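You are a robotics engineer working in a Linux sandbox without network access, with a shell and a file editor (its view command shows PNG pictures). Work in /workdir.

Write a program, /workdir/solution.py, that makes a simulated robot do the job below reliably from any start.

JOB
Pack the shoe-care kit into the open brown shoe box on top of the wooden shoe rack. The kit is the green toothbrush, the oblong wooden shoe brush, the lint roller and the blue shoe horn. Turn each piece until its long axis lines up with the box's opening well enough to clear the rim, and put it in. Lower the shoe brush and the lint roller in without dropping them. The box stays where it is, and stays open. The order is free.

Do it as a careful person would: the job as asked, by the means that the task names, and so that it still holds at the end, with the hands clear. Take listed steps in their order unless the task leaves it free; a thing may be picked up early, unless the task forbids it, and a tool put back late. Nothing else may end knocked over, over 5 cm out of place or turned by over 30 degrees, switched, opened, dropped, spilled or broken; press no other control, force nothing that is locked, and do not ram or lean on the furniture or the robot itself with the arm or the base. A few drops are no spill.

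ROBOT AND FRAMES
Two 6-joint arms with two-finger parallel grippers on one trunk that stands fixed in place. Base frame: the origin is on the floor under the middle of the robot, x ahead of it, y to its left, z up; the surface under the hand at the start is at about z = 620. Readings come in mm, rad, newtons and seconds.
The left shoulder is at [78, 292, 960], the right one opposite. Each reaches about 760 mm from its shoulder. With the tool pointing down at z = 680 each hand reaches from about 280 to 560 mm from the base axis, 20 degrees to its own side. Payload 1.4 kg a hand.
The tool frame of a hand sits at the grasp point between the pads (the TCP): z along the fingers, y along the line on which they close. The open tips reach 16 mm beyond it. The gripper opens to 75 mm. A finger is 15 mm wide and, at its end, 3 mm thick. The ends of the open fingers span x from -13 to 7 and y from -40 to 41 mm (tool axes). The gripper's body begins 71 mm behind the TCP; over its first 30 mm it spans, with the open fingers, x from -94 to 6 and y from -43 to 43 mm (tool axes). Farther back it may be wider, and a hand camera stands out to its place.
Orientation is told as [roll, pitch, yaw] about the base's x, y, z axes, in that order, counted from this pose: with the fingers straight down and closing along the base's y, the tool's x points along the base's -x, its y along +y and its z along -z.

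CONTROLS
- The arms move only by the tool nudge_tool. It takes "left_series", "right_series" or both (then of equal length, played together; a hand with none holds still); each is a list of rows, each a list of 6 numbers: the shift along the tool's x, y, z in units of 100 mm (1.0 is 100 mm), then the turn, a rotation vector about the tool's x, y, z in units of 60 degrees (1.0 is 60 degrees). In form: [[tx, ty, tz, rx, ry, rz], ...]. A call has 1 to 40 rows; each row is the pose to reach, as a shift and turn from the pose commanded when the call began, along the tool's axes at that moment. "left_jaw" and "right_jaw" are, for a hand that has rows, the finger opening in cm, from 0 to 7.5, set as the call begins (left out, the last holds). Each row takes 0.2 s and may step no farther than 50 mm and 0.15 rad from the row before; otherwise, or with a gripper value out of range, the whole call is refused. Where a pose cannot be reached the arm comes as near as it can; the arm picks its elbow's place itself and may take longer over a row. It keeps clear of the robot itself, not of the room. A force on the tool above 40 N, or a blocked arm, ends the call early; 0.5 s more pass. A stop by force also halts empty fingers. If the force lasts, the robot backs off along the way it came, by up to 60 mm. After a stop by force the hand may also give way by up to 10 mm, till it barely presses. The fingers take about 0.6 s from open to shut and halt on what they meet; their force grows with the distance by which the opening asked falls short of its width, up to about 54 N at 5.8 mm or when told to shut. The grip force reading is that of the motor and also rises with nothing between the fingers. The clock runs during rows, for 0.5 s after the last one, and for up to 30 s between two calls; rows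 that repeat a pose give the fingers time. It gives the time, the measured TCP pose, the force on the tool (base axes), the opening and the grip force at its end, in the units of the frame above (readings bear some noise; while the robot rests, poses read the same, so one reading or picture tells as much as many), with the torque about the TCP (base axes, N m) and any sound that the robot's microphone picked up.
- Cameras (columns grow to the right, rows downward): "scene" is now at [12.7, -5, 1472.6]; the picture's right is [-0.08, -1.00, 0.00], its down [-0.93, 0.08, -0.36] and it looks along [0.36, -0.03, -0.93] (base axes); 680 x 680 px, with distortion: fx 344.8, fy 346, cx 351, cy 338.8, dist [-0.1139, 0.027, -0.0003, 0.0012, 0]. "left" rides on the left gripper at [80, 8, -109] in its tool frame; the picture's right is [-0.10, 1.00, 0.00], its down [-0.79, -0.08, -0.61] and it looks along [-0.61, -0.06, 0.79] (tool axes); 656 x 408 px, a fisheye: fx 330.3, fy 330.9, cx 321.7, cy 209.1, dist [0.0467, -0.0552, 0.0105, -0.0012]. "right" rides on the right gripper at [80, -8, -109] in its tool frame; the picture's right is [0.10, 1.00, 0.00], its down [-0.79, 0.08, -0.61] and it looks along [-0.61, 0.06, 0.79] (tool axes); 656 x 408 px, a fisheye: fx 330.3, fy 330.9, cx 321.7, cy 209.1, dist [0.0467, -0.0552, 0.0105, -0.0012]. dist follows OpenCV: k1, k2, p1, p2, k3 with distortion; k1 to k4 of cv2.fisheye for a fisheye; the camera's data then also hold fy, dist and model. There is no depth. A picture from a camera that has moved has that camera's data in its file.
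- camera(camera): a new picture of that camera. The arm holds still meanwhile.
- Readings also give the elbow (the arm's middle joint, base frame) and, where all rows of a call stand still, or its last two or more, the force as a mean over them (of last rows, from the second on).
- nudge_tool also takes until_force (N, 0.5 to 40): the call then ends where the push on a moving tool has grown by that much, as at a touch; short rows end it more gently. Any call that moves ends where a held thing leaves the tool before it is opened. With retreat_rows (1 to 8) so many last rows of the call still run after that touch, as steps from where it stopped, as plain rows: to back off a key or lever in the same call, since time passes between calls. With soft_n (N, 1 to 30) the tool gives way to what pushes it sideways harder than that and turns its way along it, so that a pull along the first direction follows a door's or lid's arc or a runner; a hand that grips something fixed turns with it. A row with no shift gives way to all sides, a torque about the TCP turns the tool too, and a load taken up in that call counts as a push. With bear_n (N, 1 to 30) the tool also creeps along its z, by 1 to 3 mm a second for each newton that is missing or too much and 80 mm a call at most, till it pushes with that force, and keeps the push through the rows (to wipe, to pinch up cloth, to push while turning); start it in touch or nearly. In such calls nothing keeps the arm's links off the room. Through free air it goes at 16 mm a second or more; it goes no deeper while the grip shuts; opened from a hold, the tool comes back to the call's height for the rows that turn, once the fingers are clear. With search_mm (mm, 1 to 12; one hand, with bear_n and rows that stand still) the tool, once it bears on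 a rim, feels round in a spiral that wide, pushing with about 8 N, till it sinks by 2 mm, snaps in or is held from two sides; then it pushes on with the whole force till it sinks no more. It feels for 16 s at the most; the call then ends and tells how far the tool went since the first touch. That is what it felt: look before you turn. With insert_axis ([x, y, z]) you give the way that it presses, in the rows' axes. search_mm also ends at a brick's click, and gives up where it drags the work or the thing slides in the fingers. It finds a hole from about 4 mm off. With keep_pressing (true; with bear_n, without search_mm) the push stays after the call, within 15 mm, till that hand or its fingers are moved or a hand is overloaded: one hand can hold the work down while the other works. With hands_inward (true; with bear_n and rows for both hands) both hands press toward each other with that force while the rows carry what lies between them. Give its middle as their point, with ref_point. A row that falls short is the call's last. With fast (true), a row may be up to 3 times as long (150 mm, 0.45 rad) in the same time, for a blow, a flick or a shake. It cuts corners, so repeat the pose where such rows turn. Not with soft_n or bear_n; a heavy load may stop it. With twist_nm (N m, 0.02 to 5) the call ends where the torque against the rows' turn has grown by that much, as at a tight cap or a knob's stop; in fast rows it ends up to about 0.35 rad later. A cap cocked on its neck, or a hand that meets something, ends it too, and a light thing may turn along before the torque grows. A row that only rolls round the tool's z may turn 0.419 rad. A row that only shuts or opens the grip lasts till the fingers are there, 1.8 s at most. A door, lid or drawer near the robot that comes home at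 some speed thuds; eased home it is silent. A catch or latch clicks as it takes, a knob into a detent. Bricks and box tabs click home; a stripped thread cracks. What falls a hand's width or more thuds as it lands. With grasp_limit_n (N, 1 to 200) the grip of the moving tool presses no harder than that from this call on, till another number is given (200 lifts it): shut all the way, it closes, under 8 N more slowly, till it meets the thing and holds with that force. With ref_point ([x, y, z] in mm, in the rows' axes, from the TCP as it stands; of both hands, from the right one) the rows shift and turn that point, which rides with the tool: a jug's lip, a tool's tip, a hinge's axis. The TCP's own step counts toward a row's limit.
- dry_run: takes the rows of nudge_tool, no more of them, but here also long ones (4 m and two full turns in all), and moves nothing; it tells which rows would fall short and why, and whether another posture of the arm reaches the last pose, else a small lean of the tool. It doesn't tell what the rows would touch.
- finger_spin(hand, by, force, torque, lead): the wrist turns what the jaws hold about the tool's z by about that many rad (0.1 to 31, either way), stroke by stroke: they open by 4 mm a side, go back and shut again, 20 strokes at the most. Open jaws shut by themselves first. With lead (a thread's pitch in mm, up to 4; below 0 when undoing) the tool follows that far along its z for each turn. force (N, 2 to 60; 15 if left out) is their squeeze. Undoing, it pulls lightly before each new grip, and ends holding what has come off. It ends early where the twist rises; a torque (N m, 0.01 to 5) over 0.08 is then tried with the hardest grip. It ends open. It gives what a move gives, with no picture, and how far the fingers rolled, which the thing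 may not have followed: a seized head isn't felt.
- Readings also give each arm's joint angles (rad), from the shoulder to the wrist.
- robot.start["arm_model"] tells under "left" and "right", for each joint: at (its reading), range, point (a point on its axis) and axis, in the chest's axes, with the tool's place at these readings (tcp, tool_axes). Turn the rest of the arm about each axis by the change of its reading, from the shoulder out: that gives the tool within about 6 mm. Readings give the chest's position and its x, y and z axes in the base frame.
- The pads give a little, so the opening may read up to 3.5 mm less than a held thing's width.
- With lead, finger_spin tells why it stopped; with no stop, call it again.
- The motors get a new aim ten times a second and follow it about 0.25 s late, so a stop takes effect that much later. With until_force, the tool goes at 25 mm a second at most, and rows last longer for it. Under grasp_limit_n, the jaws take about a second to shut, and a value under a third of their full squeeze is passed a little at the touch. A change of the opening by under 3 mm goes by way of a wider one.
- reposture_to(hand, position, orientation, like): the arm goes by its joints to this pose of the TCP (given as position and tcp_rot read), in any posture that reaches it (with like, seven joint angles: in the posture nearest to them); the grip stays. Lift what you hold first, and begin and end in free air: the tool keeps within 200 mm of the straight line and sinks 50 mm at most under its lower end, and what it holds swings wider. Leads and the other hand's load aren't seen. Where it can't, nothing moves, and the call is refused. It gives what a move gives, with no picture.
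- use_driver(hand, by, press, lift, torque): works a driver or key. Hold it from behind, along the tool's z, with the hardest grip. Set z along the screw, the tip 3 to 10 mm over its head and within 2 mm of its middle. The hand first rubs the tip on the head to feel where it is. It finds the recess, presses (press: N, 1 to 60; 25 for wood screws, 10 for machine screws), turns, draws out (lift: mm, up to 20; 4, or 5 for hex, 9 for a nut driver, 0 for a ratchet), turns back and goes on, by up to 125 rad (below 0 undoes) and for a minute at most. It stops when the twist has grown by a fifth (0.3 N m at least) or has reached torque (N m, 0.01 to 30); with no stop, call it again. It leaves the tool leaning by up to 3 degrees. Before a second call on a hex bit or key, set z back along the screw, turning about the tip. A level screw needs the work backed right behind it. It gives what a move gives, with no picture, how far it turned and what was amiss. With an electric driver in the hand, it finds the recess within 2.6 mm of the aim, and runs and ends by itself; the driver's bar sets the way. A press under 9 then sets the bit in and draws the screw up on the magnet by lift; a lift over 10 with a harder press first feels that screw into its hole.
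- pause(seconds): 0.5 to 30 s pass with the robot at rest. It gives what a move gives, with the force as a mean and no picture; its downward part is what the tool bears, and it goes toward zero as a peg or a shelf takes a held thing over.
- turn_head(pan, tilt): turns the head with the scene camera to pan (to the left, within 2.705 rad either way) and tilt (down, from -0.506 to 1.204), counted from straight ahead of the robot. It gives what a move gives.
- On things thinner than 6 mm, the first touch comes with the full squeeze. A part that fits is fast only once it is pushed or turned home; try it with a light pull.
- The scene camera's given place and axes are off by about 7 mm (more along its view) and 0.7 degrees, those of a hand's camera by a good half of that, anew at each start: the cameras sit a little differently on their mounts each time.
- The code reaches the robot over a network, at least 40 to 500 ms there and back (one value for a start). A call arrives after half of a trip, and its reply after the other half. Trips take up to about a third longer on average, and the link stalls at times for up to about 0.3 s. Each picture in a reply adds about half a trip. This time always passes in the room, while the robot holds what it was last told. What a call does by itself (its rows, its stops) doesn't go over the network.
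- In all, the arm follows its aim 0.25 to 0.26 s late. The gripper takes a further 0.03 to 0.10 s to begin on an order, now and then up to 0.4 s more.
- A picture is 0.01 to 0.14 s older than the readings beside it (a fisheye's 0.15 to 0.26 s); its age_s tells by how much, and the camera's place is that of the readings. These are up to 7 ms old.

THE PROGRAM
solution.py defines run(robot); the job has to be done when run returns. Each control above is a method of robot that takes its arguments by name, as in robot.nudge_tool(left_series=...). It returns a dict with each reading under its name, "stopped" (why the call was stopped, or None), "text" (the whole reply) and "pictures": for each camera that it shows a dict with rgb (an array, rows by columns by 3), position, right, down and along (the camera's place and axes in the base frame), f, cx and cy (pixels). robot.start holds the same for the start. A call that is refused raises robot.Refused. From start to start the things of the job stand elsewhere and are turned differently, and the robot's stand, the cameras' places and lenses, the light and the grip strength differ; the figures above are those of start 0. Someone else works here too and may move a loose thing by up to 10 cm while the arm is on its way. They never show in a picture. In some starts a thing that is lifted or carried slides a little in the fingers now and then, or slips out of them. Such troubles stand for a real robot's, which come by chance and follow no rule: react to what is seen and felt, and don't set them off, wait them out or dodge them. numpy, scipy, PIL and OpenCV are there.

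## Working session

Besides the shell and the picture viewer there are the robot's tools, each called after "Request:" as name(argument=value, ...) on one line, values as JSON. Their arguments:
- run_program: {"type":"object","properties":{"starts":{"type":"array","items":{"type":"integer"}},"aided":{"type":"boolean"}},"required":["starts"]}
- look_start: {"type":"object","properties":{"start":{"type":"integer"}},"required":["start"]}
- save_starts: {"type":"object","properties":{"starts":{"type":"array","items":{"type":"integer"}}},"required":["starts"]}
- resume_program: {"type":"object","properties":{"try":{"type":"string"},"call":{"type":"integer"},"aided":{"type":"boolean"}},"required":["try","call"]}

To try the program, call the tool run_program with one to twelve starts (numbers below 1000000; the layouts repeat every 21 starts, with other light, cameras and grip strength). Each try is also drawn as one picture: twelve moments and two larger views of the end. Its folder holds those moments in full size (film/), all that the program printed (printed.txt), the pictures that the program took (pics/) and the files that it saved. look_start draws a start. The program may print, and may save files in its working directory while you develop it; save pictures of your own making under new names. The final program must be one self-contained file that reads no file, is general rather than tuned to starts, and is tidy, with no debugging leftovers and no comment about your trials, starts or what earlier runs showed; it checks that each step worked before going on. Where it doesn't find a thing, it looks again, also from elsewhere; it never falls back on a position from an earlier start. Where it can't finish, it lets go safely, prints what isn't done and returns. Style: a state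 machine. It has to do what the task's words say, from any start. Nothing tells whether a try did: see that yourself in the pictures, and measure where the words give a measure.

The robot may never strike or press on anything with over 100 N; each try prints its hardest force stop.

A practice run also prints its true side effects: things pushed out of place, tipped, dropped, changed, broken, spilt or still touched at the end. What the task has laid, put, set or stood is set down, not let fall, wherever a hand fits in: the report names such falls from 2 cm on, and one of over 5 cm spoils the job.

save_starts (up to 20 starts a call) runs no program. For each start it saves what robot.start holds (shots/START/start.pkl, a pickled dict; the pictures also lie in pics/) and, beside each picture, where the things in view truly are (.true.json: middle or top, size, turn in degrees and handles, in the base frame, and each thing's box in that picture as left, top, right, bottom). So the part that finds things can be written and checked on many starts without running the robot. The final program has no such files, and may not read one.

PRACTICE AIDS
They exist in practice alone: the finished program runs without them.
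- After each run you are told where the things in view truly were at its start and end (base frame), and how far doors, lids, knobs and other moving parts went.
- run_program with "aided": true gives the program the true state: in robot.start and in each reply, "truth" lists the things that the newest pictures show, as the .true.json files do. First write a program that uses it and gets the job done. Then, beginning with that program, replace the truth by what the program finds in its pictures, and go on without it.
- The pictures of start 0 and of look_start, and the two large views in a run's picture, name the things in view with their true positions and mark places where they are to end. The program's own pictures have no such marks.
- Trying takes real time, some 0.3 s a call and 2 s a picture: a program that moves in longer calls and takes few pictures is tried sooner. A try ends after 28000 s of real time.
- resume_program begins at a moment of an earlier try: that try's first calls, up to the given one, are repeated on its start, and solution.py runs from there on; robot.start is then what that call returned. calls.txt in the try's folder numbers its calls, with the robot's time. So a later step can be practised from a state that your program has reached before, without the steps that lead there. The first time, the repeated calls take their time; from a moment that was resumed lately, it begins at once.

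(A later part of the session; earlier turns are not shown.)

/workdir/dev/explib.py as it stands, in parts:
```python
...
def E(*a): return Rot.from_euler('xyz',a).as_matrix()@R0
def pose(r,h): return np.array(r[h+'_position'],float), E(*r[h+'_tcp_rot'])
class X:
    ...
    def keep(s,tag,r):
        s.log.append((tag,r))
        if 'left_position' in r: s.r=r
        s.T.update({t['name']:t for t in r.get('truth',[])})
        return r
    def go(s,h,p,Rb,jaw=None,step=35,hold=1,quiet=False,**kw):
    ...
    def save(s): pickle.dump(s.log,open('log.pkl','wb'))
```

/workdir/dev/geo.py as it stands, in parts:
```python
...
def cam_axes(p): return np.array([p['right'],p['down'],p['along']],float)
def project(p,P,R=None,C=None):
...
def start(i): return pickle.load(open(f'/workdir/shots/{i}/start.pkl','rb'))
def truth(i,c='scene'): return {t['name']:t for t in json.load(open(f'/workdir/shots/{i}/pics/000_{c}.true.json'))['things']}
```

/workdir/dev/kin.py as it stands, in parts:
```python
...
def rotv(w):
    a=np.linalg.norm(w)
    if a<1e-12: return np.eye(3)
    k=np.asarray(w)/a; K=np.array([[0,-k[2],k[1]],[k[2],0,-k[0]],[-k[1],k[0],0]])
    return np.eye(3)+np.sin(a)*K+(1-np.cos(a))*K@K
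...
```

View /tmp/a.png

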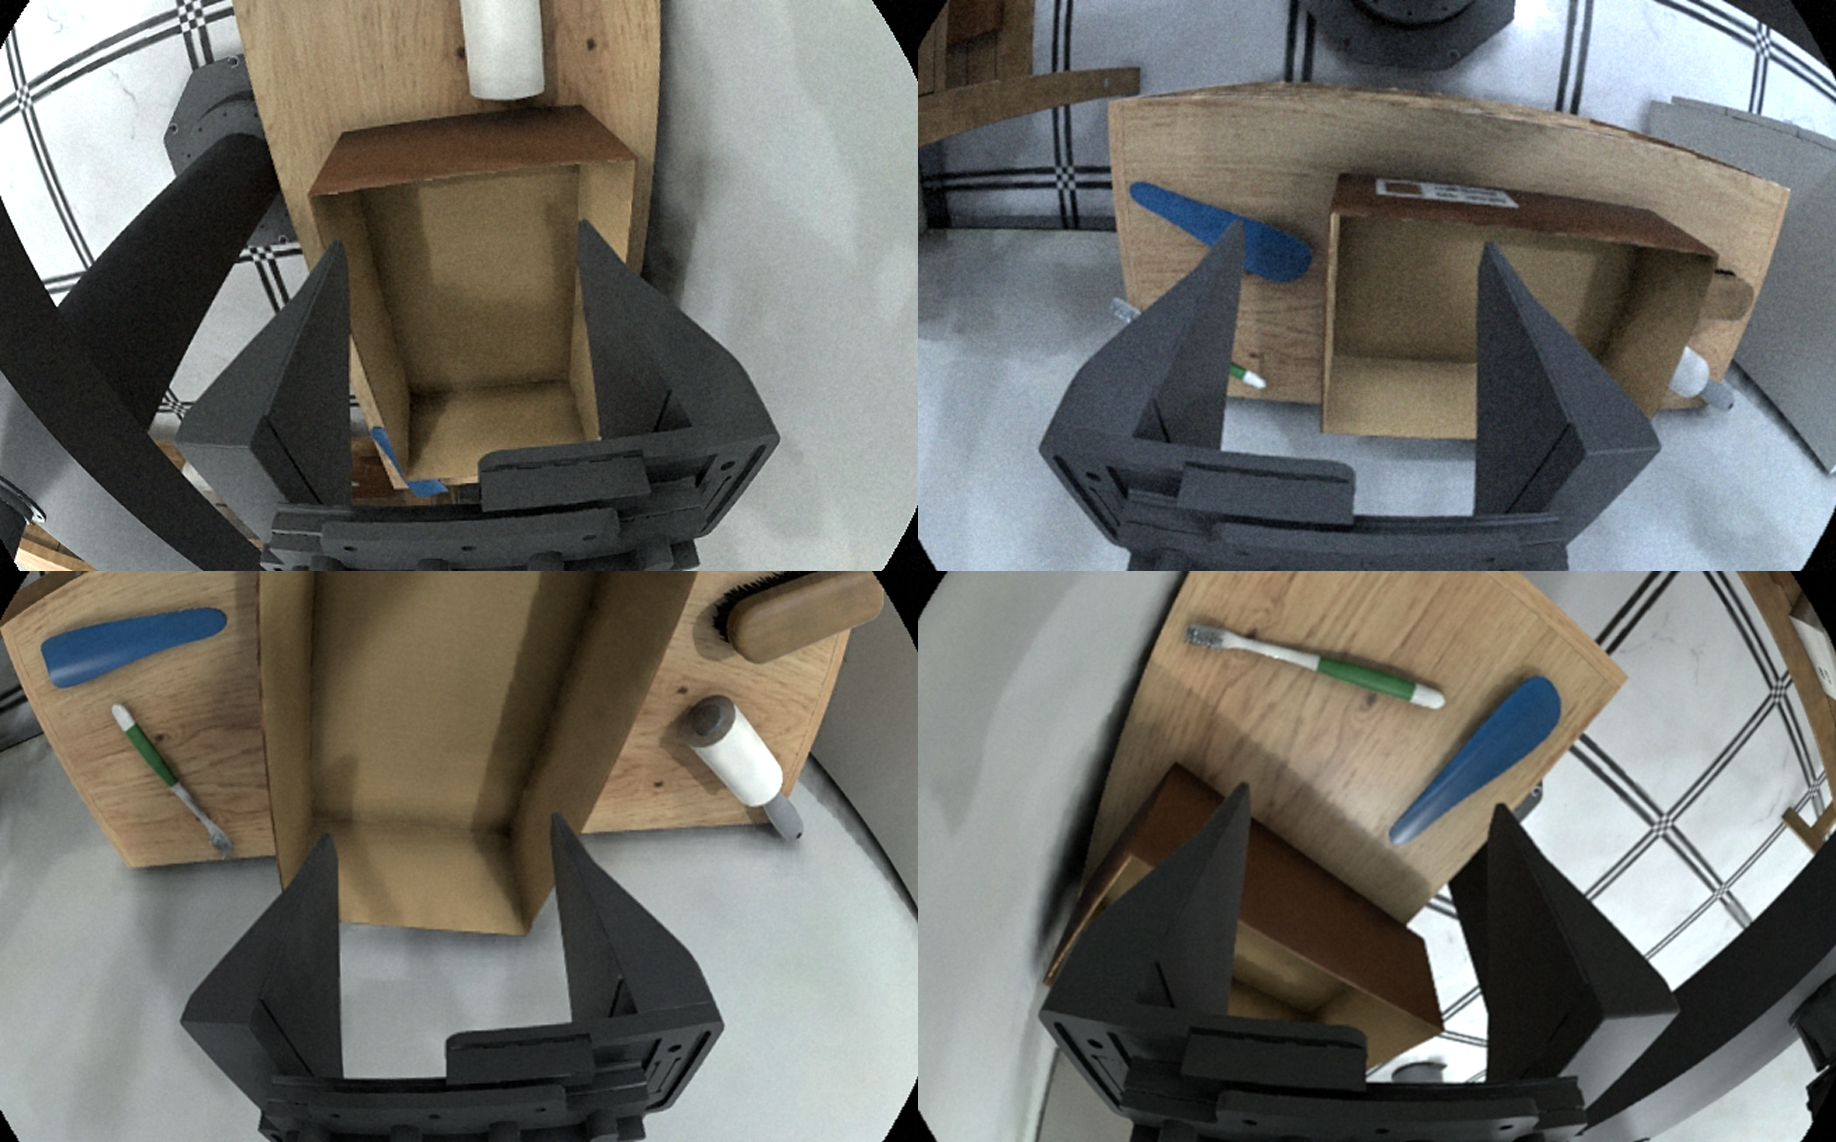

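```bash
cd /workdir/dev; cat > edge.py <<'EOF'
from geo import *; from kin import *
from scipy.ndimage import map_coordinates
def feats(rgb,sig):
    L=np.log(cv2.GaussianBlur(rgb.astype(np.float32),(0,0),sig)+6)
    return np.dstack([L.mean(2),2*(L[...,0]-L[...,2]),3*(L[...,1]-.5*(L[...,0]+L[...,2]))])
def samp(F,uv):
    sh=uv.shape[:-1]; u=uv.reshape(-1,2).astype(np.float32); n=len(u); m=(-n)%1024
    u=np.r_[u,np.zeros((m,2),np.float32)].reshape(-1,1024,2)
    o=cv2.remap(F,u[...,0],u[...,1],cv2.INTER_LINEAR,borderMode=cv2.BORDER_REPLICATE)
    return o.reshape(-1,*F.shape[2:])[:n].reshape(*sh,*F.shape[2:])
def gmask(h):
    m=np.ones((408,656),np.uint8)
    P=np.array([[180,408],[112,335],[150,275],[226,178],[244,178],[254,250],[254,372],[328,372],[328,336],[418,332],[404,165],[420,160],[455,208],[530,270],[558,332],[500,408]])
    if h=='right': P=np.c_[643-P[:,0],P[:,1]]+[-8,0]
    cv2.fillPoly(m,[P.astype(np.int32)],0); m=cv2.erode(m,np.ones((11,11),np.uint8))
    yy,xx=np.mgrid[:408,:656]; m[np.hypot(xx-321.7,yy-209)>345]=0; m[:3]=0;m[-3:]=0;m[:,:3]=0;m[:,-3:]=0
    return m.astype(np.float32)
def seg(a,b,st=8):
    a=np.array(a,float);b=np.array(b,float);n=max(2,int(np.linalg.norm(b-a)/st)); s=(np.arange(n)+.5)/n
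    return a+s[:,None]*(b-a),np.tile((b-a)/np.linalg.norm(b-a),(n,1))
def Rz(a): return rotv([0,0,a])
def hidden(P,C,box,dims):
    R=Rz(box[2]); o=np.r_[box[:2],620]; p=(P-o)@R; c=(C-o)@R; d=c-p; h=np.array([dims[0]/2,dims[1]/2])
    hid=np.zeros(len(P),bool)
    for ax in(0,1):
        for s in(-1,1):
            t=(s*h[ax]-p[:,ax])/d[:,ax]; x=p+t[:,None]*d
            hid|=(t*np.linalg.norm(d,axis=1)>5)&(t<1)&(np.abs(x[:,1-ax])<h[1-ax]+2)&(x[:,2]<dims[2]+2)
    return hid
def model(box,rack,C,dims=(309,189,116),rd=(750,320)):
    P=[];T=[];I=[]
    def add(o,R,a,b,i):
        p,t=seg(a,b);P.append(p@R.T+o);T.append(t@R.T);I.append(np.full(len(p),i))
    cs=np.array([[-1,-1],[1,-1],[1,1],[-1,1]])/2
    o=np.r_[box[:2],620];R=Rz(box[2]); c=(C-o)@R
    for k in range(4):
        a=cs[k]*dims[:2];b=cs[(k+1)%4]*dims[:2]; mid=(a+b)/2
        add(o,R,[*a,dims[2]],[*b,dims[2]],k)
        if (c[:2]-mid)@mid>0: add(o,R,[*a,0],[*b,0],4+k)
        sx=(c[0]-a[0])*a[0]>0; sy=(c[1]-a[1])*a[1]>0
        if sx!=sy: add(o,R,[*a,0],[*a,dims[2]],8+k)
    o=np.r_[rack[:2],620];R=Rz(rack[2])
    for k in range(4): add(o,R,[*(cs[k]*rd),0],[*(cs[(k+1)%4]*rd),0],12+k)
    P,T,I=map(np.concatenate,(P,T,I)); ok=~hidden(P,C,box,dims)
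    return P[ok],T[ok],I[ok]
def norm2(p,P,T,R,C):
    uv=project(p,P,R,C); t=project(p,P+T,R,C)-uv; t/=np.linalg.norm(t,axis=-1,keepdims=True)+1e-9
    return uv,np.stack([-t[...,1],t[...,0]],-1)
def search(F,uv,n,rad):
    s=np.arange(-rad-1,rad+1.01,.5); t=np.stack([n[:,1],-n[:,0]],-1)
    V=sum(samp(F,uv[:,None]+s[None,:,None]*n[:,None]+k*t[:,None]) for k in(-2,0,2))/3
    g=np.linalg.norm(V[:,4:]-V[:,:-4],axis=-1); s=s[2:-2]
    w=np.minimum(g,.25+.1*g)*np.exp(-.5*(s/(rad*.9))**2); k=w.argmax(1); i=np.arange(len(k))
    for _ in range(3):
        k=np.clip(k,1,len(s)-2); k=k+np.argmax(np.c_[g[i,k-1],g[i,k],g[i,k+1]],1)-1
    k=np.clip(k,1,len(s)-2); a,b,c=g[i,k-1],g[i,k],g[i,k+1]
    return s[k]+np.clip(.25*(a-c)/np.minimum(a-2*b+c,-1e-6),-.5,.5),b
def fitcam(p,box,rack,mask,tcp,dims=(309,189,116),rd=(750,320),x0=None):
    R0_=cam_axes(p);C0=np.array(p['position'],float)
    def cam(x): Q=rotv(x[3:]); return R0_@Q.T, tcp+x[:3]+Q@(C0-tcp)
    P,T,I=model(box,rack,C0,dims,rd)
    x=np.zeros(6)
    if x0 is None:
        F=feats(p['rgb'],3.); best=-1
        for a in np.radians(np.arange(-7,7.1,1)):
          for b in np.radians(np.arange(-7,7.1,1)):
            for c in np.radians([-3,0,3]):
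                y=np.r_[0,0,0,a,b,c]; uv,n=norm2(p,P[::2],T[::2],*cam(y)); m=samp(mask,uv)
                g=np.minimum(np.linalg.norm(samp(F,uv+2*n)-samp(F,uv-2*n),axis=-1),.3)
                sc=(g*m).sum()/(m.sum()+10)
                if sc>best: best,x=sc,y
    else: x=x0.copy()
    F=feats(p['rgb'],1.); sd=np.r_[15,15,15,.1,.1,.1]
    for rad in (10,8,6,4,3,3,3):
        P,T,I=model(box,rack,cam(x)[1],dims,rd)
        uv,n=norm2(p,P,T,*cam(x)); ok=samp(mask,uv)>.9; P,T,I,uv,n=P[ok],T[ok],I[ok],uv[ok],n[ok]
        d,g=search(F,uv,n,rad); tg=uv+d[:,None]*n
        for it in range(4):
            u=project(p,P,*cam(x)); r=((tg-u)*n).sum(1)
            Jm=np.stack([((project(p,P,*cam(x+e))-u)*n).sum(1)/e.sum() for e in np.diag(sd*1e-3)],1)
            w=np.clip(g/.15,0,1)**2/(1+(r/(rad/4))**2)/4
            H=Jm.T@(w[:,None]*Jm)+np.diag(sd**-2.); x=x+np.linalg.solve(H,Jm.T@(w*r)-x/sd**2)
    return x,np.sqrt(np.diag(np.linalg.inv(H))),dict(P=P,I=I,tg=tg,n=n,r=r,g=g,uv=u,cam=cam(x))
def boxpose(t): return np.array([*t['centre'][:2],np.radians(t['yaw'])])
EOF
cat > t1.py <<'EOF'
from edge import *
import sys
np.set_printoptions(suppress=True,linewidth=160)
out={};ims=[]
for st,off in((0,(0,-50)),(2,(0,0)),(4,(0,0)),(16,(0,50))):
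    log=pickle.load(open(f'../runs/004_start{st}/log.pkl','rb')); box=boxpose(truth(st)['shoe box']); rack=np.array([430+off[0],20+off[1],0.])
    out[st]=[]
    for tag,r in log:
        if tag!='cam': last=r; continue
        (h,p),=r['pictures'].items()
        if h=='scene': continue
        x,sd,D=fitcam(p,box,rack,gmask(h),pose(last,h)[0])
        out[st].append((h,last,p,x,sd,D))
        if st==2: print(st,h,x[:3].round(1),np.degrees(x[3:]).round(1),sd[:3].round(1),np.mean(np.abs(D['r'])<1).round(2))
        im=np.clip(p['rgb']*(110/p['rgb'].mean()),0,255).astype(np.uint8)
        for u in D['uv']: cv2.circle(im,tuple(u.round().astype(int)),1,(0,255,0),-1)
        ims.append(im)
pickle.dump(out,open('fits.pkl','wb'))
cv2.imwrite('/tmp/a.png',np.vstack([np.hstack([ims[i] for i in row]) for row in((0,31,45),(60,75,99))])[...,::-1])
EOF
time python3 t1.py
```

```text
2 left [ 3.1 -4.1 -1.2] [ 0.6 -2.2 -0.9] [0.6 1.8 1.1] 0.77
2 left [ 4.7 -5.1 -3.7] [ 0.5 -2.4 -1. ] [0.8 2.9 1. ] 0.7
2 left [-1.6 -5.   0.5] [ 0.5 -1.5  0. ] [0.9 0.9 1.3] 0.52
2 left [ 1.4 -6.9  2.8] [ 0.8 -0.7 -1.4] [1.1 0.8 1. ] 0.56
2 left [ 2.1 -1.7 -1.7] [-0.5 -1.2 -1.4] [0.5 0.4 0.6] 0.63
2 left [-0.6  0.5 -2. ] [-0.7  0.1 -0.7] [1.1 0.8 1.2] 0.64
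2 left [ 0.2 -5.2  2.1] [ 0.7 -2.1 -1.2] [0.9 0.7 0.9] 0.63
2 left [-3.  -4.8  1.7] [ 0.9 -1.6 -0.6] [0.9 0.7 0.9] 0.58
2 left [ 0.9 -4.6 -6.3] [-0.1  0.3 -0.9] [0.8 0.5 0.7] 0.63
2 left [-1.5 -2.2 -1.4] [ 0.8 -2.9 -1. ] [0.9 1.  1.2] 0.59
2 left [ 2.5 -3.7 -2.6] [ 0.3 -2.4 -1. ] [0.5 2.3 0.9] 0.76
2 left [ 1.9 -4.2  0.7] [ 0.8 -2.2 -0.5] [0.5 2.4 0.5] 0.79
2 left [ 2.7 -3.2 -3.2] [ 0.2 -2.4 -1.1] [0.8 3.3 0.8] 0.76
2 left [ 1.9 -4.7 -1.8] [ 0.7 -2.5 -1.1] [0.6 1.8 1. ] 0.75
2 right [-2.5 -2.1  2.9] [0.8 0.7 2.2] [0.9 1.3 1.4] 0.78
2 right [-1.   4.4  5.7] [0.3 0.6 1.2] [1.1 3.  1.4] 0.72
2 right [-8.2  1.8  3.8] [0.7 0.8 1.9] [1.4 0.8 1. ] 0.66
2 right [-3.9  0.2  5.3] [-0.2  1.5  2.6] [1.3 1.  1.3] 0.52
2 right [-4.2 -5.8  5.3] [0.5 1.3 2.1] [0.7 0.6 0.8] 0.56
2 right [ 14.3 -10.6   3.8] [1.3 5.6 2.1] [2.  1.2 1.5] 0.5
2 right [ 1.6 -4.1  7.8] [1.4 1.8 1.8] [1.1 1.1 1.1] 0.63
2 right [-9.5 -1.9 -0.3] [-0.7  0.8  2.1] [1.3 1.  1.2] 0.55
2 right [-3.6 -4.7  5. ] [0.3 1.3 2.4] [0.7 0.5 0.7] 0.62
2 right [ 2.  15.7  9.4] [-7.6  2.2  0.4] [1.2 1.2 1.8] 0.54
2 right [-3.3 -5.   1.1] [0.7 0.6 2.2] [0.6 1.4 1.2] 0.67
2 right [-3.8 -3.2  1.3] [-0.   0.7  2.4] [0.5 2.  1.1] 0.68
2 right [ 0.2 -0.9  3.9] [-0.1  1.5  1.8] [0.7 3.6 1. ] 0.6
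2 right [-3.  -1.3  2.1] [0.6 0.7 2.4] [0.9 1.3 1.4] 0.78
real	0m19.178s
user	0m18.357s
sys	0m0.729s
```

View /tmp/a.png

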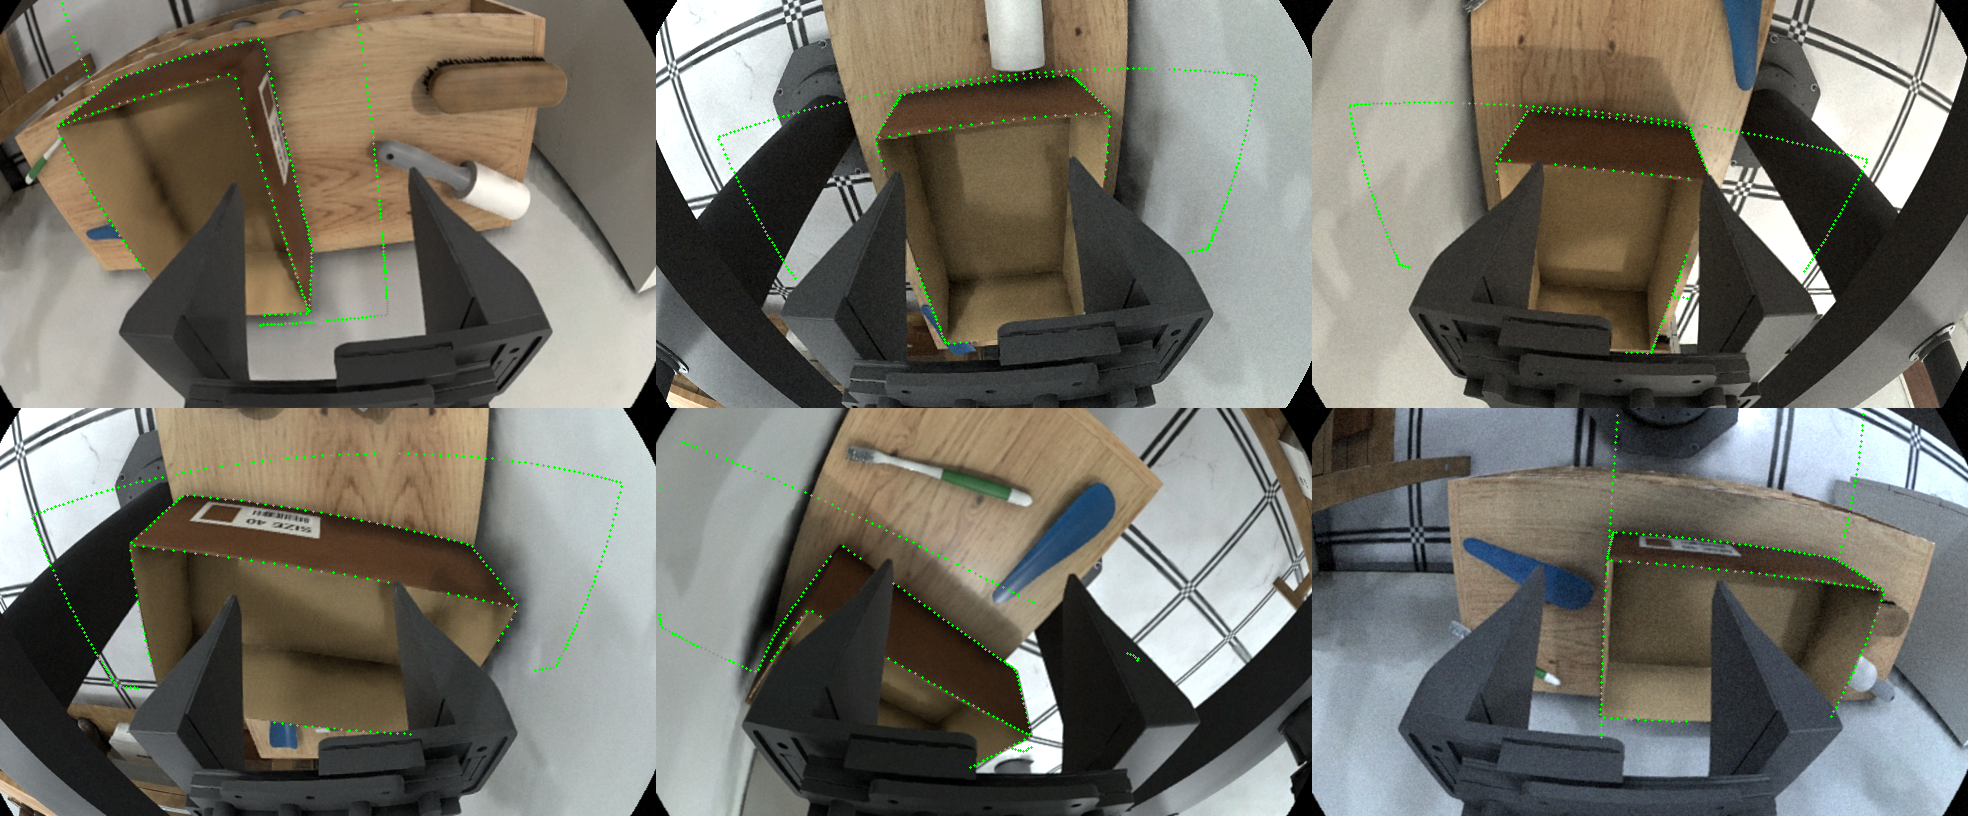

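```bash
cd /workdir/dev; sed -i 's/rd=(750,320)/rd=(320,750)/g' edge.py; sed -i 's/^        if st==2: print.*$//' t1.py; python3 t1.py; cat > t2.py <<'EOF'
from edge import *
from scipy.optimize import least_squares
np.set_printoptions(suppress=True,linewidth=160)
out=pickle.load(open('fits.pkl','rb'))
# per-edge offsets: bundle adjust outward offsets (per edge id) & rim height, with free cameras
for st,L in out.items():
    box=boxpose(truth(st)['shoe box']); N=17
    H=np.eye(N)/25; b=np.zeros(N)
    for h,last,p,x,sd,D in L:
        if np.mean(np.abs(D['r'])<1.5)<.7: continue
        R,C=D['cam'];P,I,n=D['P'],D['I'],D['n'];u=project(p,P,R,C);r=D['r']
        Jc=[]
        for e in np.eye(3): Jc.append(((project(p,P+e*.01,R,C)-u)*n).sum(1)/.01)
        for e in np.eye(3): Jc.append(((project(p,P+np.cross(e,P-C)*1e-4,R,C)-u)*n).sum(1)/1e-4)
        Jc=np.array(Jc).T; Jg=np.zeros((len(P),N)); No=np.array([[0,-1,0],[1,0,0],[0,1,0],[-1,0,0.]])
        for k in range(16):
            if 8<=k<12: continue
            d=No[k%4]@(Rz(box[2]).T if k<8 else np.eye(3)); Jg[I==k,k]=(Jc[:,:3]@d)[I==k]
        Jg[I<4,16]=Jc[I<4,2]
        w=np.clip(D['g']/.15,0,1)**2/(1+(r/1.5)**2)/4
        A=Jc.T@(w[:,None]*Jc)+np.diag([.01]*3+[1]*3); B=Jc.T@(w[:,None]*Jg); Ai=np.linalg.inv(A)
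        H+=Jg.T@(w[:,None]*Jg)-B.T@Ai@B; b+=Jg.T@(w*r)-B.T@Ai@(Jc.T@(w*r))
    y=np.linalg.solve(H,b); print(st,'rim',y[:4].round(1),'foot',y[4:8].round(1),'rack',y[12:16].round(1),'h',y[16].round(1))
for st,L in out.items():
  for hh in('left','right'):
    K=Kin(start(st),hh); A=[];Y=[];ok=[]
    for h,last,p,x,sd,D in L:
        if h!=hh or np.mean(np.abs(D['r'])<1.5)<.7: continue
        q=np.array(last[h+'_joint angles'])[J]; a,R,ax,P=K.fk(q,True)
        Jm=np.r_[np.cross(ax,a-P).T,ax.T]; M=np.zeros((6,6)); C=p['position']
        M[:3,:3]=R; M[3:,3:]=R; M[:3,3:]=np.cross(R.T,a-C).T
        W=np.r_[1,1,1,200,200,200]
        A.append(W[:,None]*np.c_[Jm,M]);Y.append(W*x)
    n=len(A);A=np.concatenate(A);Y=np.concatenate(Y); pr=np.r_[[.05]*6,[3]*3,[.005]*3]
    z=np.linalg.solve(A.T@A/4+np.diag(pr**-2.),A.T@Y/4); res=(Y-A@z).reshape(-1,6)/W
    print(st,hh,n,'mean',(Y.reshape(-1,6)/W).mean(0)[:3].round(1),np.degrees((Y.reshape(-1,6)/W).mean(0)[3:]).round(1),'dq',np.degrees(z[:6]).round(1),'mount',z[6:9].round(1),np.degrees(z[9:]).round(1),'res',res[:,:3].std(0).round(1),np.degrees(res[:,3:].std(0)).round(2))
EOF
python3 t2.py
```

```text
0 rim [-0.4  0.1 -0.3 -0.2] foot [-0.5  0.2 -0.1  0. ] rack [ 0.   1.6 -0.1  0.1] h 0.5
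2 rim [ 0.  -0.1 -0.3 -0.8] foot [-0.  -0.2  0.4  0. ] rack [ 0.2  1.9  0.6 -0. ] h 0.9
4 rim [-0.4  0.3  0.7  0.2] foot [-0.4  0.2  0.6 -0.3] rack [ 0.6  1.6 -0.3  0.1] h -0.1
16 rim [-0.1  0.1 -0.1 -0.9] foot [-0.1 -0.3  0.2  0.2] rack [ 0.8  2.  -0.2 -0.1] h 0.8
0 left 14 mean [-0.4 -7.5 -3. ] [-0.8 -3.5 -4.4] dq [ 1.3 -2.2  3.7 -4.7  1.  -3. ] mount [-1.4 -3.3  1. ] [-0.2 -0.2  0.1] res [1.1 1.3 1.4] [0.25 0.26 0.18]
0 right 14 mean [2.6 4.6 2.3] [-2.3 -1.   1.8] dq [ 1.3  1.3 -1.1  0.3  3.  -0.4] mount [-2.6  2.9 -4.7] [-0.4 -0.4 -0.1] res [2.2 1.2 1. ] [0.14 0.42 0.18]
2 left 14 mean [ 1.7 -3.7 -0.2] [ 0.4 -1.6 -1.1] dq [ 0.9 -0.2  0.5 -1.2  1.5 -0.2] mount [-0.6 -0.8 -0.1] [ 0.3 -0.6  0. ] res [1.6 2.1 1.3] [0.41 0.33 0.19]
2 right 13 mean [-1.  -2.1  4.5] [0.4 1.9 2.1] dq [-0.5  1.2 -1.4  1.8 -0.8 -2.6] mount [ 2.   1.  -5.3] [-0.6 -0.4 -0. ] res [2.2 1.1 2.1] [0.14 0.57 0.16]
4 left 10 mean [-0.6 10.1  4.3] [0.8 1.2 1.7] dq [-0.4  0.7 -0.7  1.5  0.3  1.2] mount [ 6.3  6.  -5.1] [ 0.1 -0.2 -0.1] res [1.7 1.1 0.8] [0.15 0.31 0.13]
4 right 13 mean [ 8.7 -6.  -3.4] [-2.3  4.4 -3. ] dq [-1.4  3.9 -4.5  5.6  0.3  1.5] mount [-11.2  -6.   -0.1] [-0.4 -0.3  0.1] res [2.3 2.6 2.3] [0.37 0.45 0.25]
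16 left 14 mean [-0.  -4.   0.4] [-2.1 -3.  -0.8] dq [ 0.6 -1.2  3.7 -5.3 -0.2 -0.2] mount [ 4.2  0.3 -8.2] [-0.1 -0.9  0. ] res [1.6 5.8 1.8] [0.49 0.29 0.21]
16 right 13 mean [ 3.6  0.4 -3.6] [-0.6  1.  -1. ] dq [-0.1  1.5 -1.   0.8  0.6  0.9] mount [-4.1 -1.3 -0.6] [-0.6 -0.4  0. ] res [1.3 1.2 1.7] [0.16 0.42 0.2 ]
```

```bash
cd /workdir; cat dev/explib.py > solution.py; cat >> solution.py <<'EOF'
def run(robot):
    x=X(robot); g=lambda *a,**k: x.go(*a,quiet=True,**k)
    g('left',[280,430,960],E(0,0,0)); g('right',[280,-430,960],E(0,0,0))
    x.keep('head',robot.turn_head(pan=0,tilt=1.1)); x.cam('scene')
    # openings against the wall
    for h,s in(('left',1),('right',-1)):
        g(h,[400,s*250,950],E(0,-.7,0))
        for w in(7.5,5,2.5,0):
            g(h,[400,s*250,950],E(0,-.7,0),jaw=w,hold=6); x.cam(h)
    # side views of the left gripper from the right camera
    g('right',[380,-200,930],E(0,0,1.2),jaw=7.5); g('right',[380,-130,930],E(0,-.9,1.57))
    for yaw,w in((0,7.5),(-1.57,7.5),(-1.57,3.),(1.3,3.)):
        g('left',[380,120,860],E(0,0,yaw),jaw=w,hold=5); x.cam('right'); x.cam('scene'); x.cam('left')
    g('right',[380,-200,930],E(0,0,1.2)); g('right',[280,-430,960],E(0,0,0))
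    g('left',[420,150,860],E(0,0,-1.57),jaw=7.5); x.cam('left')
    R=E(0,0,-1.57)
    def box(): 
        x.cam('left'); t=x.T['shoe box']; return np.array(t['centre'][:2],float),t['yaw']
    for name,w,z,d in(('side75',7.5,648,(-65,0)),('side30',3.,648,(65,0)),('side60hi',6.,690,(-70,0)),('side60',6.,660,(65,0)),('cam',3.,645,(0,85)),('body',3.,645,(0,-80)),('side30hi',3.,690,(-80,0))):
        c,yaw=box()
        g('left',[*c,800],R,jaw=w,hold=3); x.cam('left'); g('left',[*c,z],R,step=20,hold=2)
        r=g('left',[*(c+d),z],R,step=6,hold=2); c2,y2=box()
        print(name,c,yaw,'tcp',r['left_position'],r['left_wrist_force'],'box',c2,y2)
        x.log.append(('note',name))
        g('left',[*c2,z],R,step=20); g('left',[*c2,800],R)
    x.save()
EOF
```

```text
(no output)
```

Request:
run_program(starts=[2], aided=true)

```text
start 2: the program ran to its end; ended at 179 s after 100 calls; force stops 0; side effects: shoe box was pushed out of place; picture: runs/005_start2/film.png
truly, at the start (base frame, mm): shoe brush middle [341.0, 338.0, 641.0], turned -7.0 degrees; shoe box middle [430.0, 20.0, 678.0], turned -90.0 degrees; lint roller middle [463.0, 305.0, 646.0], turned -90.0 degrees; shoe horn middle [310.0, -281.0, 628.0], turned 18.0 degrees; toothbrush middle [517.0, -310.0, 628.0], turned 37.0 degrees
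truly, at the end (base frame, mm): shoe brush middle [341.0, 338.0, 641.0], turned -7.0 degrees; shoe box middle [380.0, 33.0, 678.0], turned -91.0 degrees; lint roller middle [463.0, 305.0, 646.0], turned -90.0 degrees; shoe horn middle [310.0, -281.0, 628.0], turned 18.0 degrees; toothbrush middle [517.0, -310.0, 628.0], turned 37.0 degrees; heeled shoe middle [422.0, 192.0, 472.0], turned 180.0 degrees; heeled shoe middle [422.0, 304.0, 472.0], turned 180.0 degrees
side75 [430.  20.] -90.0 tcp [365.3, 23.5, 642.6] [3.5, -2.3, -3.5] box [396.  17.] -91.0
side30 [396.  17.] -91.0 tcp [460.3, 14.3, 652.9] [-7.4, 5.5, 3.6] box [409.  17.] -91.0
side60hi [407.  18.] -91.0 tcp [337.8, 20.5, 685.5] [3.4, -2.9, -2.6] box [376.  14.] -92.0
side60 [376.  14.] -92.0 tcp [440.1, 11.7, 664.3] [-4.4, 4.2, 2.8] box [402.  12.] -91.0
cam [402.  12.] -91.0 tcp [398.3, 97.6, 640.1] [2.3, -2.3, -2.4] box [402.  18.] -91.0
body [402.  18.] -91.0 tcp [404.3, -61.9, 649.8] [-2.6, 4.1, 3.1] box [403.  -5.] -91.0
side30hi [404.  33.] -92.0 tcp [324.8, 34.5, 686.4] [3.0, -2.6, -1.5] box [380.  33.] -91.0
```

```bash
cd /workdir/dev; python3 -c "
from edge import *
log=pickle.load(open('../runs/005_start2/log.pkl','rb'))
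ims=[];n=0;S=[]
for i,(tag,r) in enumerate(log):
    if tag=='note': print(r); continue
    if i>80:
        b=[t for t in r.get('truth',[]) if t['name']=='shoe box']
        print(i,tag,r.get('left_position'),r.get('left_wrist_force'),b and (b[0]['centre'],b[0]['tilt']))
    if tag!='cam': last=r; continue
    (h,p),=r['pictures'].items()
    if 22<i<40 and h!='left':
        t,R=pose(last,'left'); S.append((h,p,t,R))
for k,(h,p,t,R) in enumerate(S):
    if h=='scene': continue
    # plane through the tool facing the camera
    ax=0 if abs(R[:,0]@[1,0,0])>.7 else 1
    a=np.arange(-140,140,.6); z=np.arange(-220,40,.6); Z,A=np.meshgrid(z,a,indexing='ij')
    Q=np.zeros(Z.shape+(3,)); Q[...,2]=Z; Q[...,ax]=A
    uv=project(p,Q@R.T+t).astype(np.float32); o=cv2.remap(p['rgb'],uv[...,0],uv[...,1],cv2.INTER_CUBIC)
    o=(255*(o/160.).clip(0,1)**.6).astype(np.uint8)
    for v in range(-120,121,40): cv2.line(o,(int((v+140)/.6),0),(int((v+140)/.6),8),(255,0,0)); cv2.putText(o,str(v),(int((v+140)/.6)-10,20),0,.35,(255,0,0))
    for v in range(-200,41,40): cv2.line(o,(0,int((v+220)/.6)),(8,int((v+220)/.6)),(255,0,0)); cv2.putText(o,str(v),(10,int((v+220)/.6)+4),0,.35,(255,0,0))
    ims.append(o); print(ax,(p['position']-t)@R)
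cv2.imwrite('/tmp/a.png',np.hstack(ims)[...,::-1])
"
```

```text
side75
side30
side60hi
side60
81 cam None None ([402.0, 12.0, 678.0], 0)
82 go [401.3, 15.1, 793.0] [4.1, -1.4, -1.5] ([402.0, 12.0, 678.0], 0)
83 cam None None ([402.0, 12.0, 678.0], 0)
84 go [402.7, 12.6, 649.4] [-2.6, 3.4, 1.9] ([402.0, 12.0, 678.0], 0)
85 go [398.3, 97.6, 640.1] [2.3, -2.3, -2.4] ([402.0, 18.0, 678.0], 0)
86 cam None None ([402.0, 18.0, 678.0], 0)
cam
88 go [403.5, 17.1, 649.2] [-2.4, 2.2, 1.5] ([402.0, 18.0, 678.0], 0)
89 go [399.8, 21.2, 792.5] [-0.4, 0.0, -1.6] ([402.0, 18.0, 678.0], 0)
90 cam None None ([402.0, 18.0, 678.0], 0)
91 go [399.8, 21.0, 792.7] [1.1, 0.8, -1.5] ([402.0, 18.0, 678.0], 0)
92 cam None None ([402.0, 18.0, 678.0], 0)
93 go [402.4, 17.8, 649.5] [-2.1, 3.0, 2.2] ([402.0, 18.0, 678.0], 0)
94 go [404.3, -61.9, 649.8] [-2.6, 4.1, 3.1] ([403.0, -5.0, 678.0], 0)
95 cam None None ([403.0, -5.0, 678.0], 0)
body
97 go [401.9, -6.5, 641.4] [4.8, -4.3, -2.1] ([404.0, 33.0, 678.0], 0)
98 go [399.6, -2.8, 791.7] [-0.5, 0.2, -1.5] ([404.0, 33.0, 678.0], 0)
99 cam None None ([404.0, 33.0, 678.0], 0)
100 go [401.6, 33.6, 794.8] [3.9, -4.1, -1.5] ([404.0, 33.0, 678.0], 0)
101 cam None None ([404.0, 33.0, 678.0], 0)
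102 go [403.8, 30.7, 695.0] [-3.1, 1.7, 3.0] ([404.0, 33.0, 678.0], 0)
103 go [324.8, 34.5, 686.4] [3.0, -2.6, -1.5] ([380.0, 33.0, 678.0], 0)
104 cam None None ([380.0, 33.0, 678.0], 0)
side30hi
106 go [379.0, 31.0, 692.4] [-2.2, 2.1, 1.4] ([380.0, 33.0, 678.0], 0)
107 go [376.1, 35.5, 792.8] [0.3, 0.1, -1.9] ([380.0, 33.0, 678.0], 0)
0 [  -9.72231502 -387.6663839   -75.60358051]
1 [-386.29652551    1.55100217  -82.4148577 ]
1 [-386.19253519    2.3263991   -82.31800306]
1 [ 367.17982066 -114.51470402  -80.77995956]
```

View /tmp/a.png

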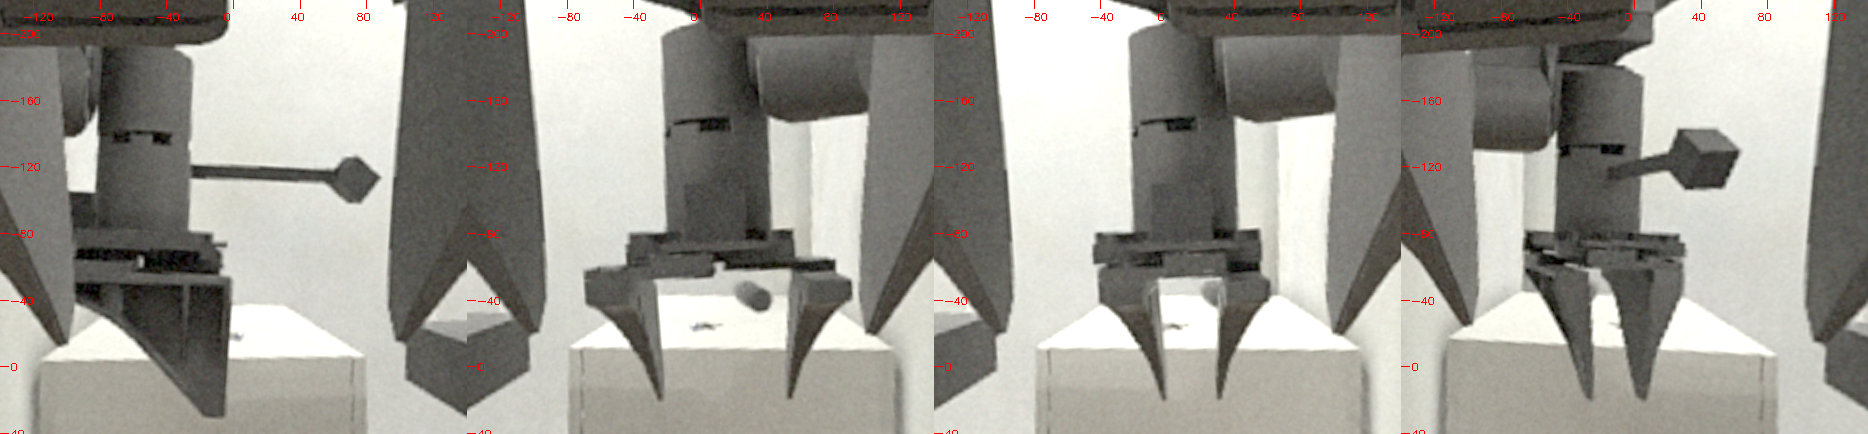

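```bash
cd /workdir/dev; cat > t3.py <<'EOF'
from edge import *
out=pickle.load(open('fits.pkl','rb'))
rows=[]
for name,z in(('shoe brush',655),('lint roller',646),('shoe horn',624),('toothbrush',626)):
    c=[]
    for st,L in out.items():
        t=truth(st)[name]; a=np.radians(t['yaw']+(90 if name=='shoe horn' else 0)); o=np.array([*t['centre'][:2],z])
        for h,last,p,x,sd,D in L:
            if np.mean(np.abs(D['r'])<1.5)<.75: continue
            R,C=D['cam']; e=o+np.outer(np.linspace(-105,105,15),[np.cos(a),np.sin(a),0])
            if samp(gmask(h),project(p,e,R,C)).min()<.5 or hidden(e,C,boxpose(truth(st)['shoe box']),(309,189,116)).any(): continue
            d=(C-o)@Rz(a); c.append((d,st,p,R,C,o,a))
    pick=[min(c,key=lambda k:np.linalg.norm(k[0][:2])),min(c,key=lambda k:abs(k[0][1])*3+abs(k[0][0])),max(c,key=lambda k:abs(k[0][1])-abs(k[0][0])-.5*np.linalg.norm(k[0]))]
    row=[]
    for j,(d,st,p,R,C,o,a) in enumerate(pick):
        V,U=np.meshgrid(np.arange(45,-45,-.4),np.arange(-120,120,.4),indexing='ij')
        Q=np.stack([U,V,0*U],-1) if j<2 else np.stack([U,0*U,V+640-z],-1)
        im=samp(p['rgb'],project(p,Q@Rz(a).T+o,R,C)); im=np.clip(im*(125/p['rgb'].mean())*.8,0,255).astype(np.uint8).copy()
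        for u in range(-100,101,20): cv2.line(im,(int((u+120)/.4),0),(int((u+120)/.4),6),(255,0,0)); cv2.putText(im,str(u),(int((u+120)/.4)-10,16),0,.35,(255,0,0))
        for v in range(-40,41,10): cv2.line(im,(0,int((45-v)/.4)),(6,int((45-v)/.4)),(255,0,0)); cv2.putText(im,str(v+(20 if j==2 else 0)),(8,int((45-v)/.4)+4),0,.35,(255,0,0))
        print(name,st,d.round()); row.append(im)
    rows.append(np.hstack(row))
cv2.imwrite('/tmp/a.png',np.vstack(rows)[...,::-1])
EOF
python3 t3.py
```

```text
shoe brush 2 [189. -27. 297.]
shoe brush 2 [189. -27. 297.]
shoe brush 2 [ -67. -462.  321.]
lint roller 0 [-53. 146. 312.]
lint roller 0 [-126.   92.  330.]
lint roller 0 [-53. 146. 312.]
shoe horn 4 [ 86. 109. 348.]
shoe horn 2 [284.   0. 382.]
shoe horn 16 [ -21. -188.  341.]
toothbrush 4 [-28. -53. 339.]
toothbrush 4 [-59. -33. 344.]
toothbrush 2 [ 12. 413. 305.]
```

View /tmp/a.png

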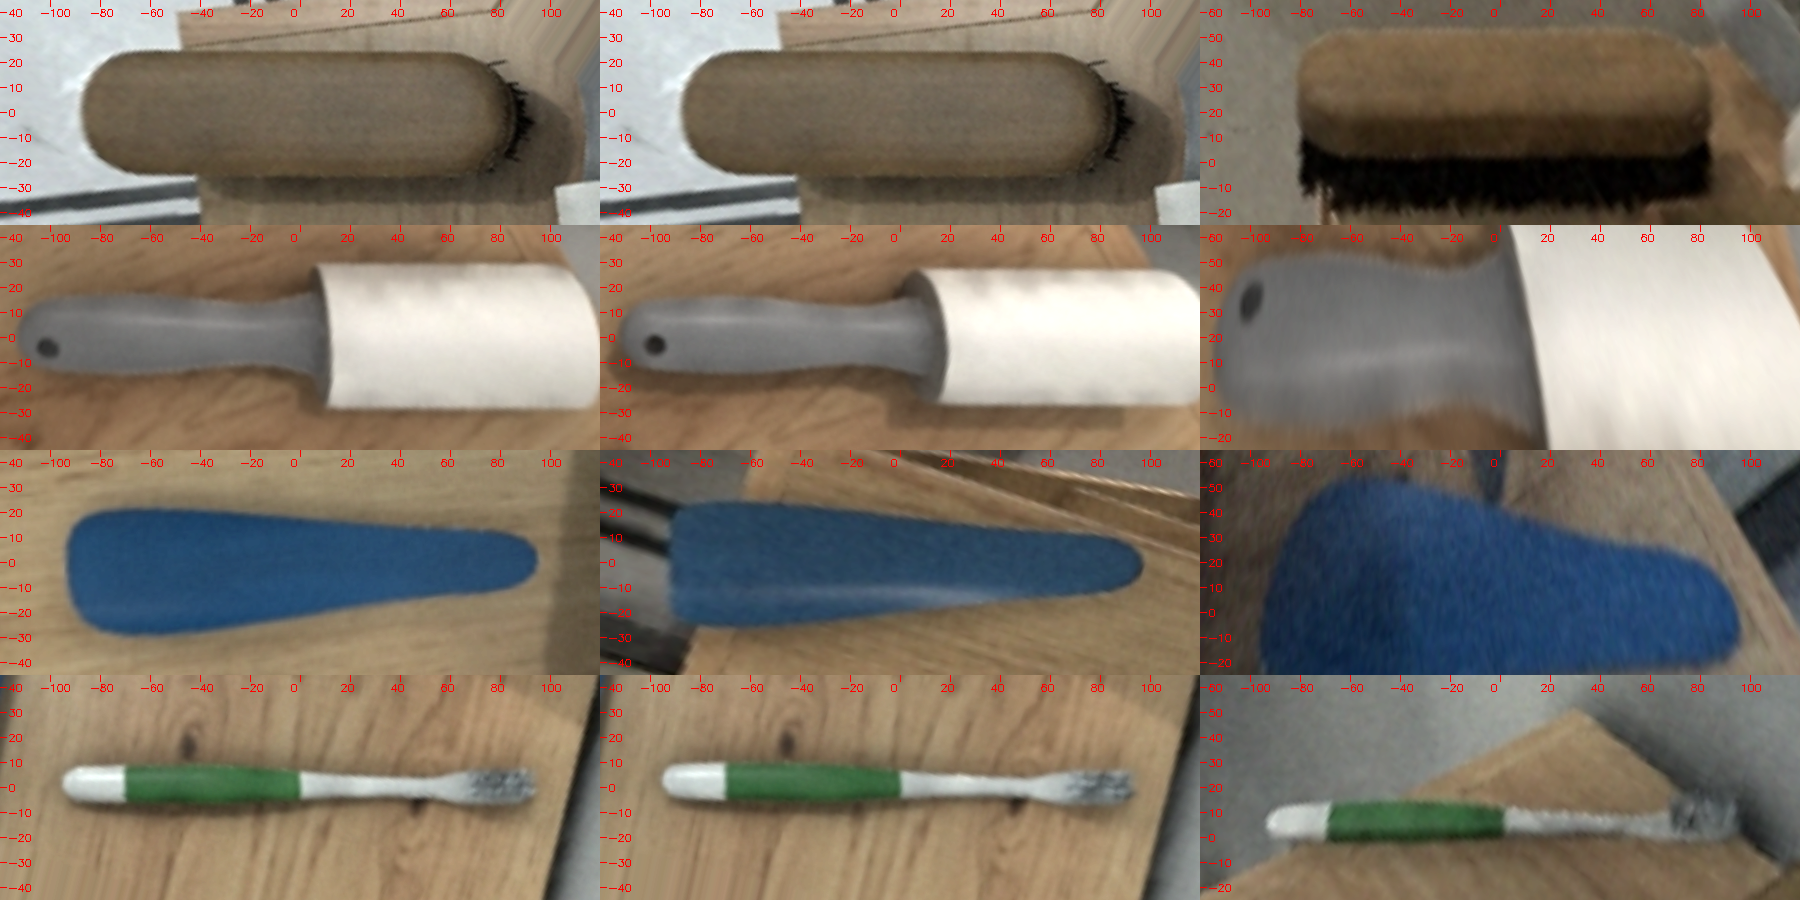

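```bash
cd /workdir/dev; cat > t4.py <<'EOF'
from edge import *
np.set_printoptions(suppress=True,linewidth=170,precision=2)
parts={'brush':('shoe brush',[-60,60],10,661),'head':('lint roller',[25,90],8,668),'handle':('lint roller',[-90,-20],4,655),'horn':('shoe horn',[-70,30],6,625),'green':('toothbrush',[-55,-15],1,628)}
rows=[];S={k:[] for k in list(parts)+['wood','wall']}
for i in range(40):
    s=start(i);p=s['pictures']['scene'];T=truth(i)
    L=np.log(cv2.GaussianBlur(p['rgb'].astype(np.float32),(0,0),.8)+3); F=np.dstack([L.mean(2),L[...,0]-L[...,2],L[...,1]-.5*(L[...,0]+L[...,2])])
    X,Y=np.meshgrid(np.arange(330,580,4.),np.arange(-330,340,4.)); Q=np.stack([X,Y,620+0*X],-1).reshape(-1,3)
    Q=Q[np.abs(Q[:,1]-T['shoe box']['centre'][1])>200]
    f=samp(F,project(p,Q)); f=f[f[:,1]>np.percentile(f[:,1],55)-.1]; w=np.median(f,0); S['wood'].append(w)
    wall=np.median(samp(F,project(p,np.array([[640,y,z] for y in range(-300,300,20) for z in range(900,1100,20)]))),0); S['wall'].append(wall-w)
    for k,(n,u,v,z) in parts.items():
        t=T[n];a=np.radians(t['yaw']+(90 if n=='shoe horn' else 0)); U,V=np.meshgrid(np.linspace(*u,12),[-v,0,v])
        S[k].append(np.median(samp(F,project(p,np.stack([U,V,0*U],-1).reshape(-1,3)@Rz(a).T+[*t['centre'][:2],z])),0)-w)
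    if i in(1,2,4,8,10,11,13,16,18):
        X,Y=np.meshgrid(np.arange(680,220,-2.),np.arange(480,120,-2.),indexing='ij'); o=samp(F,project(p,np.stack([X,Y,655+0*X],-1)))-w
        rows.append(np.vstack([np.clip(128+o[...,0]*150,0,255),np.clip(128+o[...,1]*300,0,255),np.clip(128+o[...,2]*900,0,255)]))
for k,v in S.items(): print(k,*np.percentile(v,[5,25,50,75,95],axis=0).T)
cv2.imwrite('/tmp/a.png',np.hstack(rows).astype(np.uint8))
EOF
python3 t4.py
```

```text
brush [-0.25 -0.21 -0.16 -0.11 -0.03] [-0.01  0.01  0.02  0.03  0.05] [-0.    0.    0.01  0.01  0.01]
head [-0.85  0.22  0.59  0.66  0.79] [-0.45 -0.42 -0.41 -0.4  -0.38] [-0.03 -0.03 -0.02 -0.02 -0.02]
handle [-0.88 -0.24  0.04  0.16  0.24] [-0.48 -0.46 -0.44 -0.41 -0.35] [-0.04 -0.03 -0.03 -0.03 -0.02]
horn [-0.7  -0.64 -0.58 -0.52 -0.42] [-1.4  -1.35 -1.3  -1.12 -0.54] [-0.01  0.01  0.05  0.06  0.08]
green [-0.72 -0.63 -0.47 -0.4  -0.19] [-0.44 -0.39 -0.3  -0.19  0.01] [-0.02  0.06  0.27  0.35  0.39]
wood [3.95 4.03 4.12 4.2  4.33] [0.3  0.4  0.43 0.48 0.52] [0.03 0.04 0.05 0.06 0.07]
wall [0.34 0.41 0.44 0.48 0.57] [-0.46 -0.45 -0.44 -0.43 -0.42] [-0.03 -0.02 -0.02 -0.02 -0.02]
```

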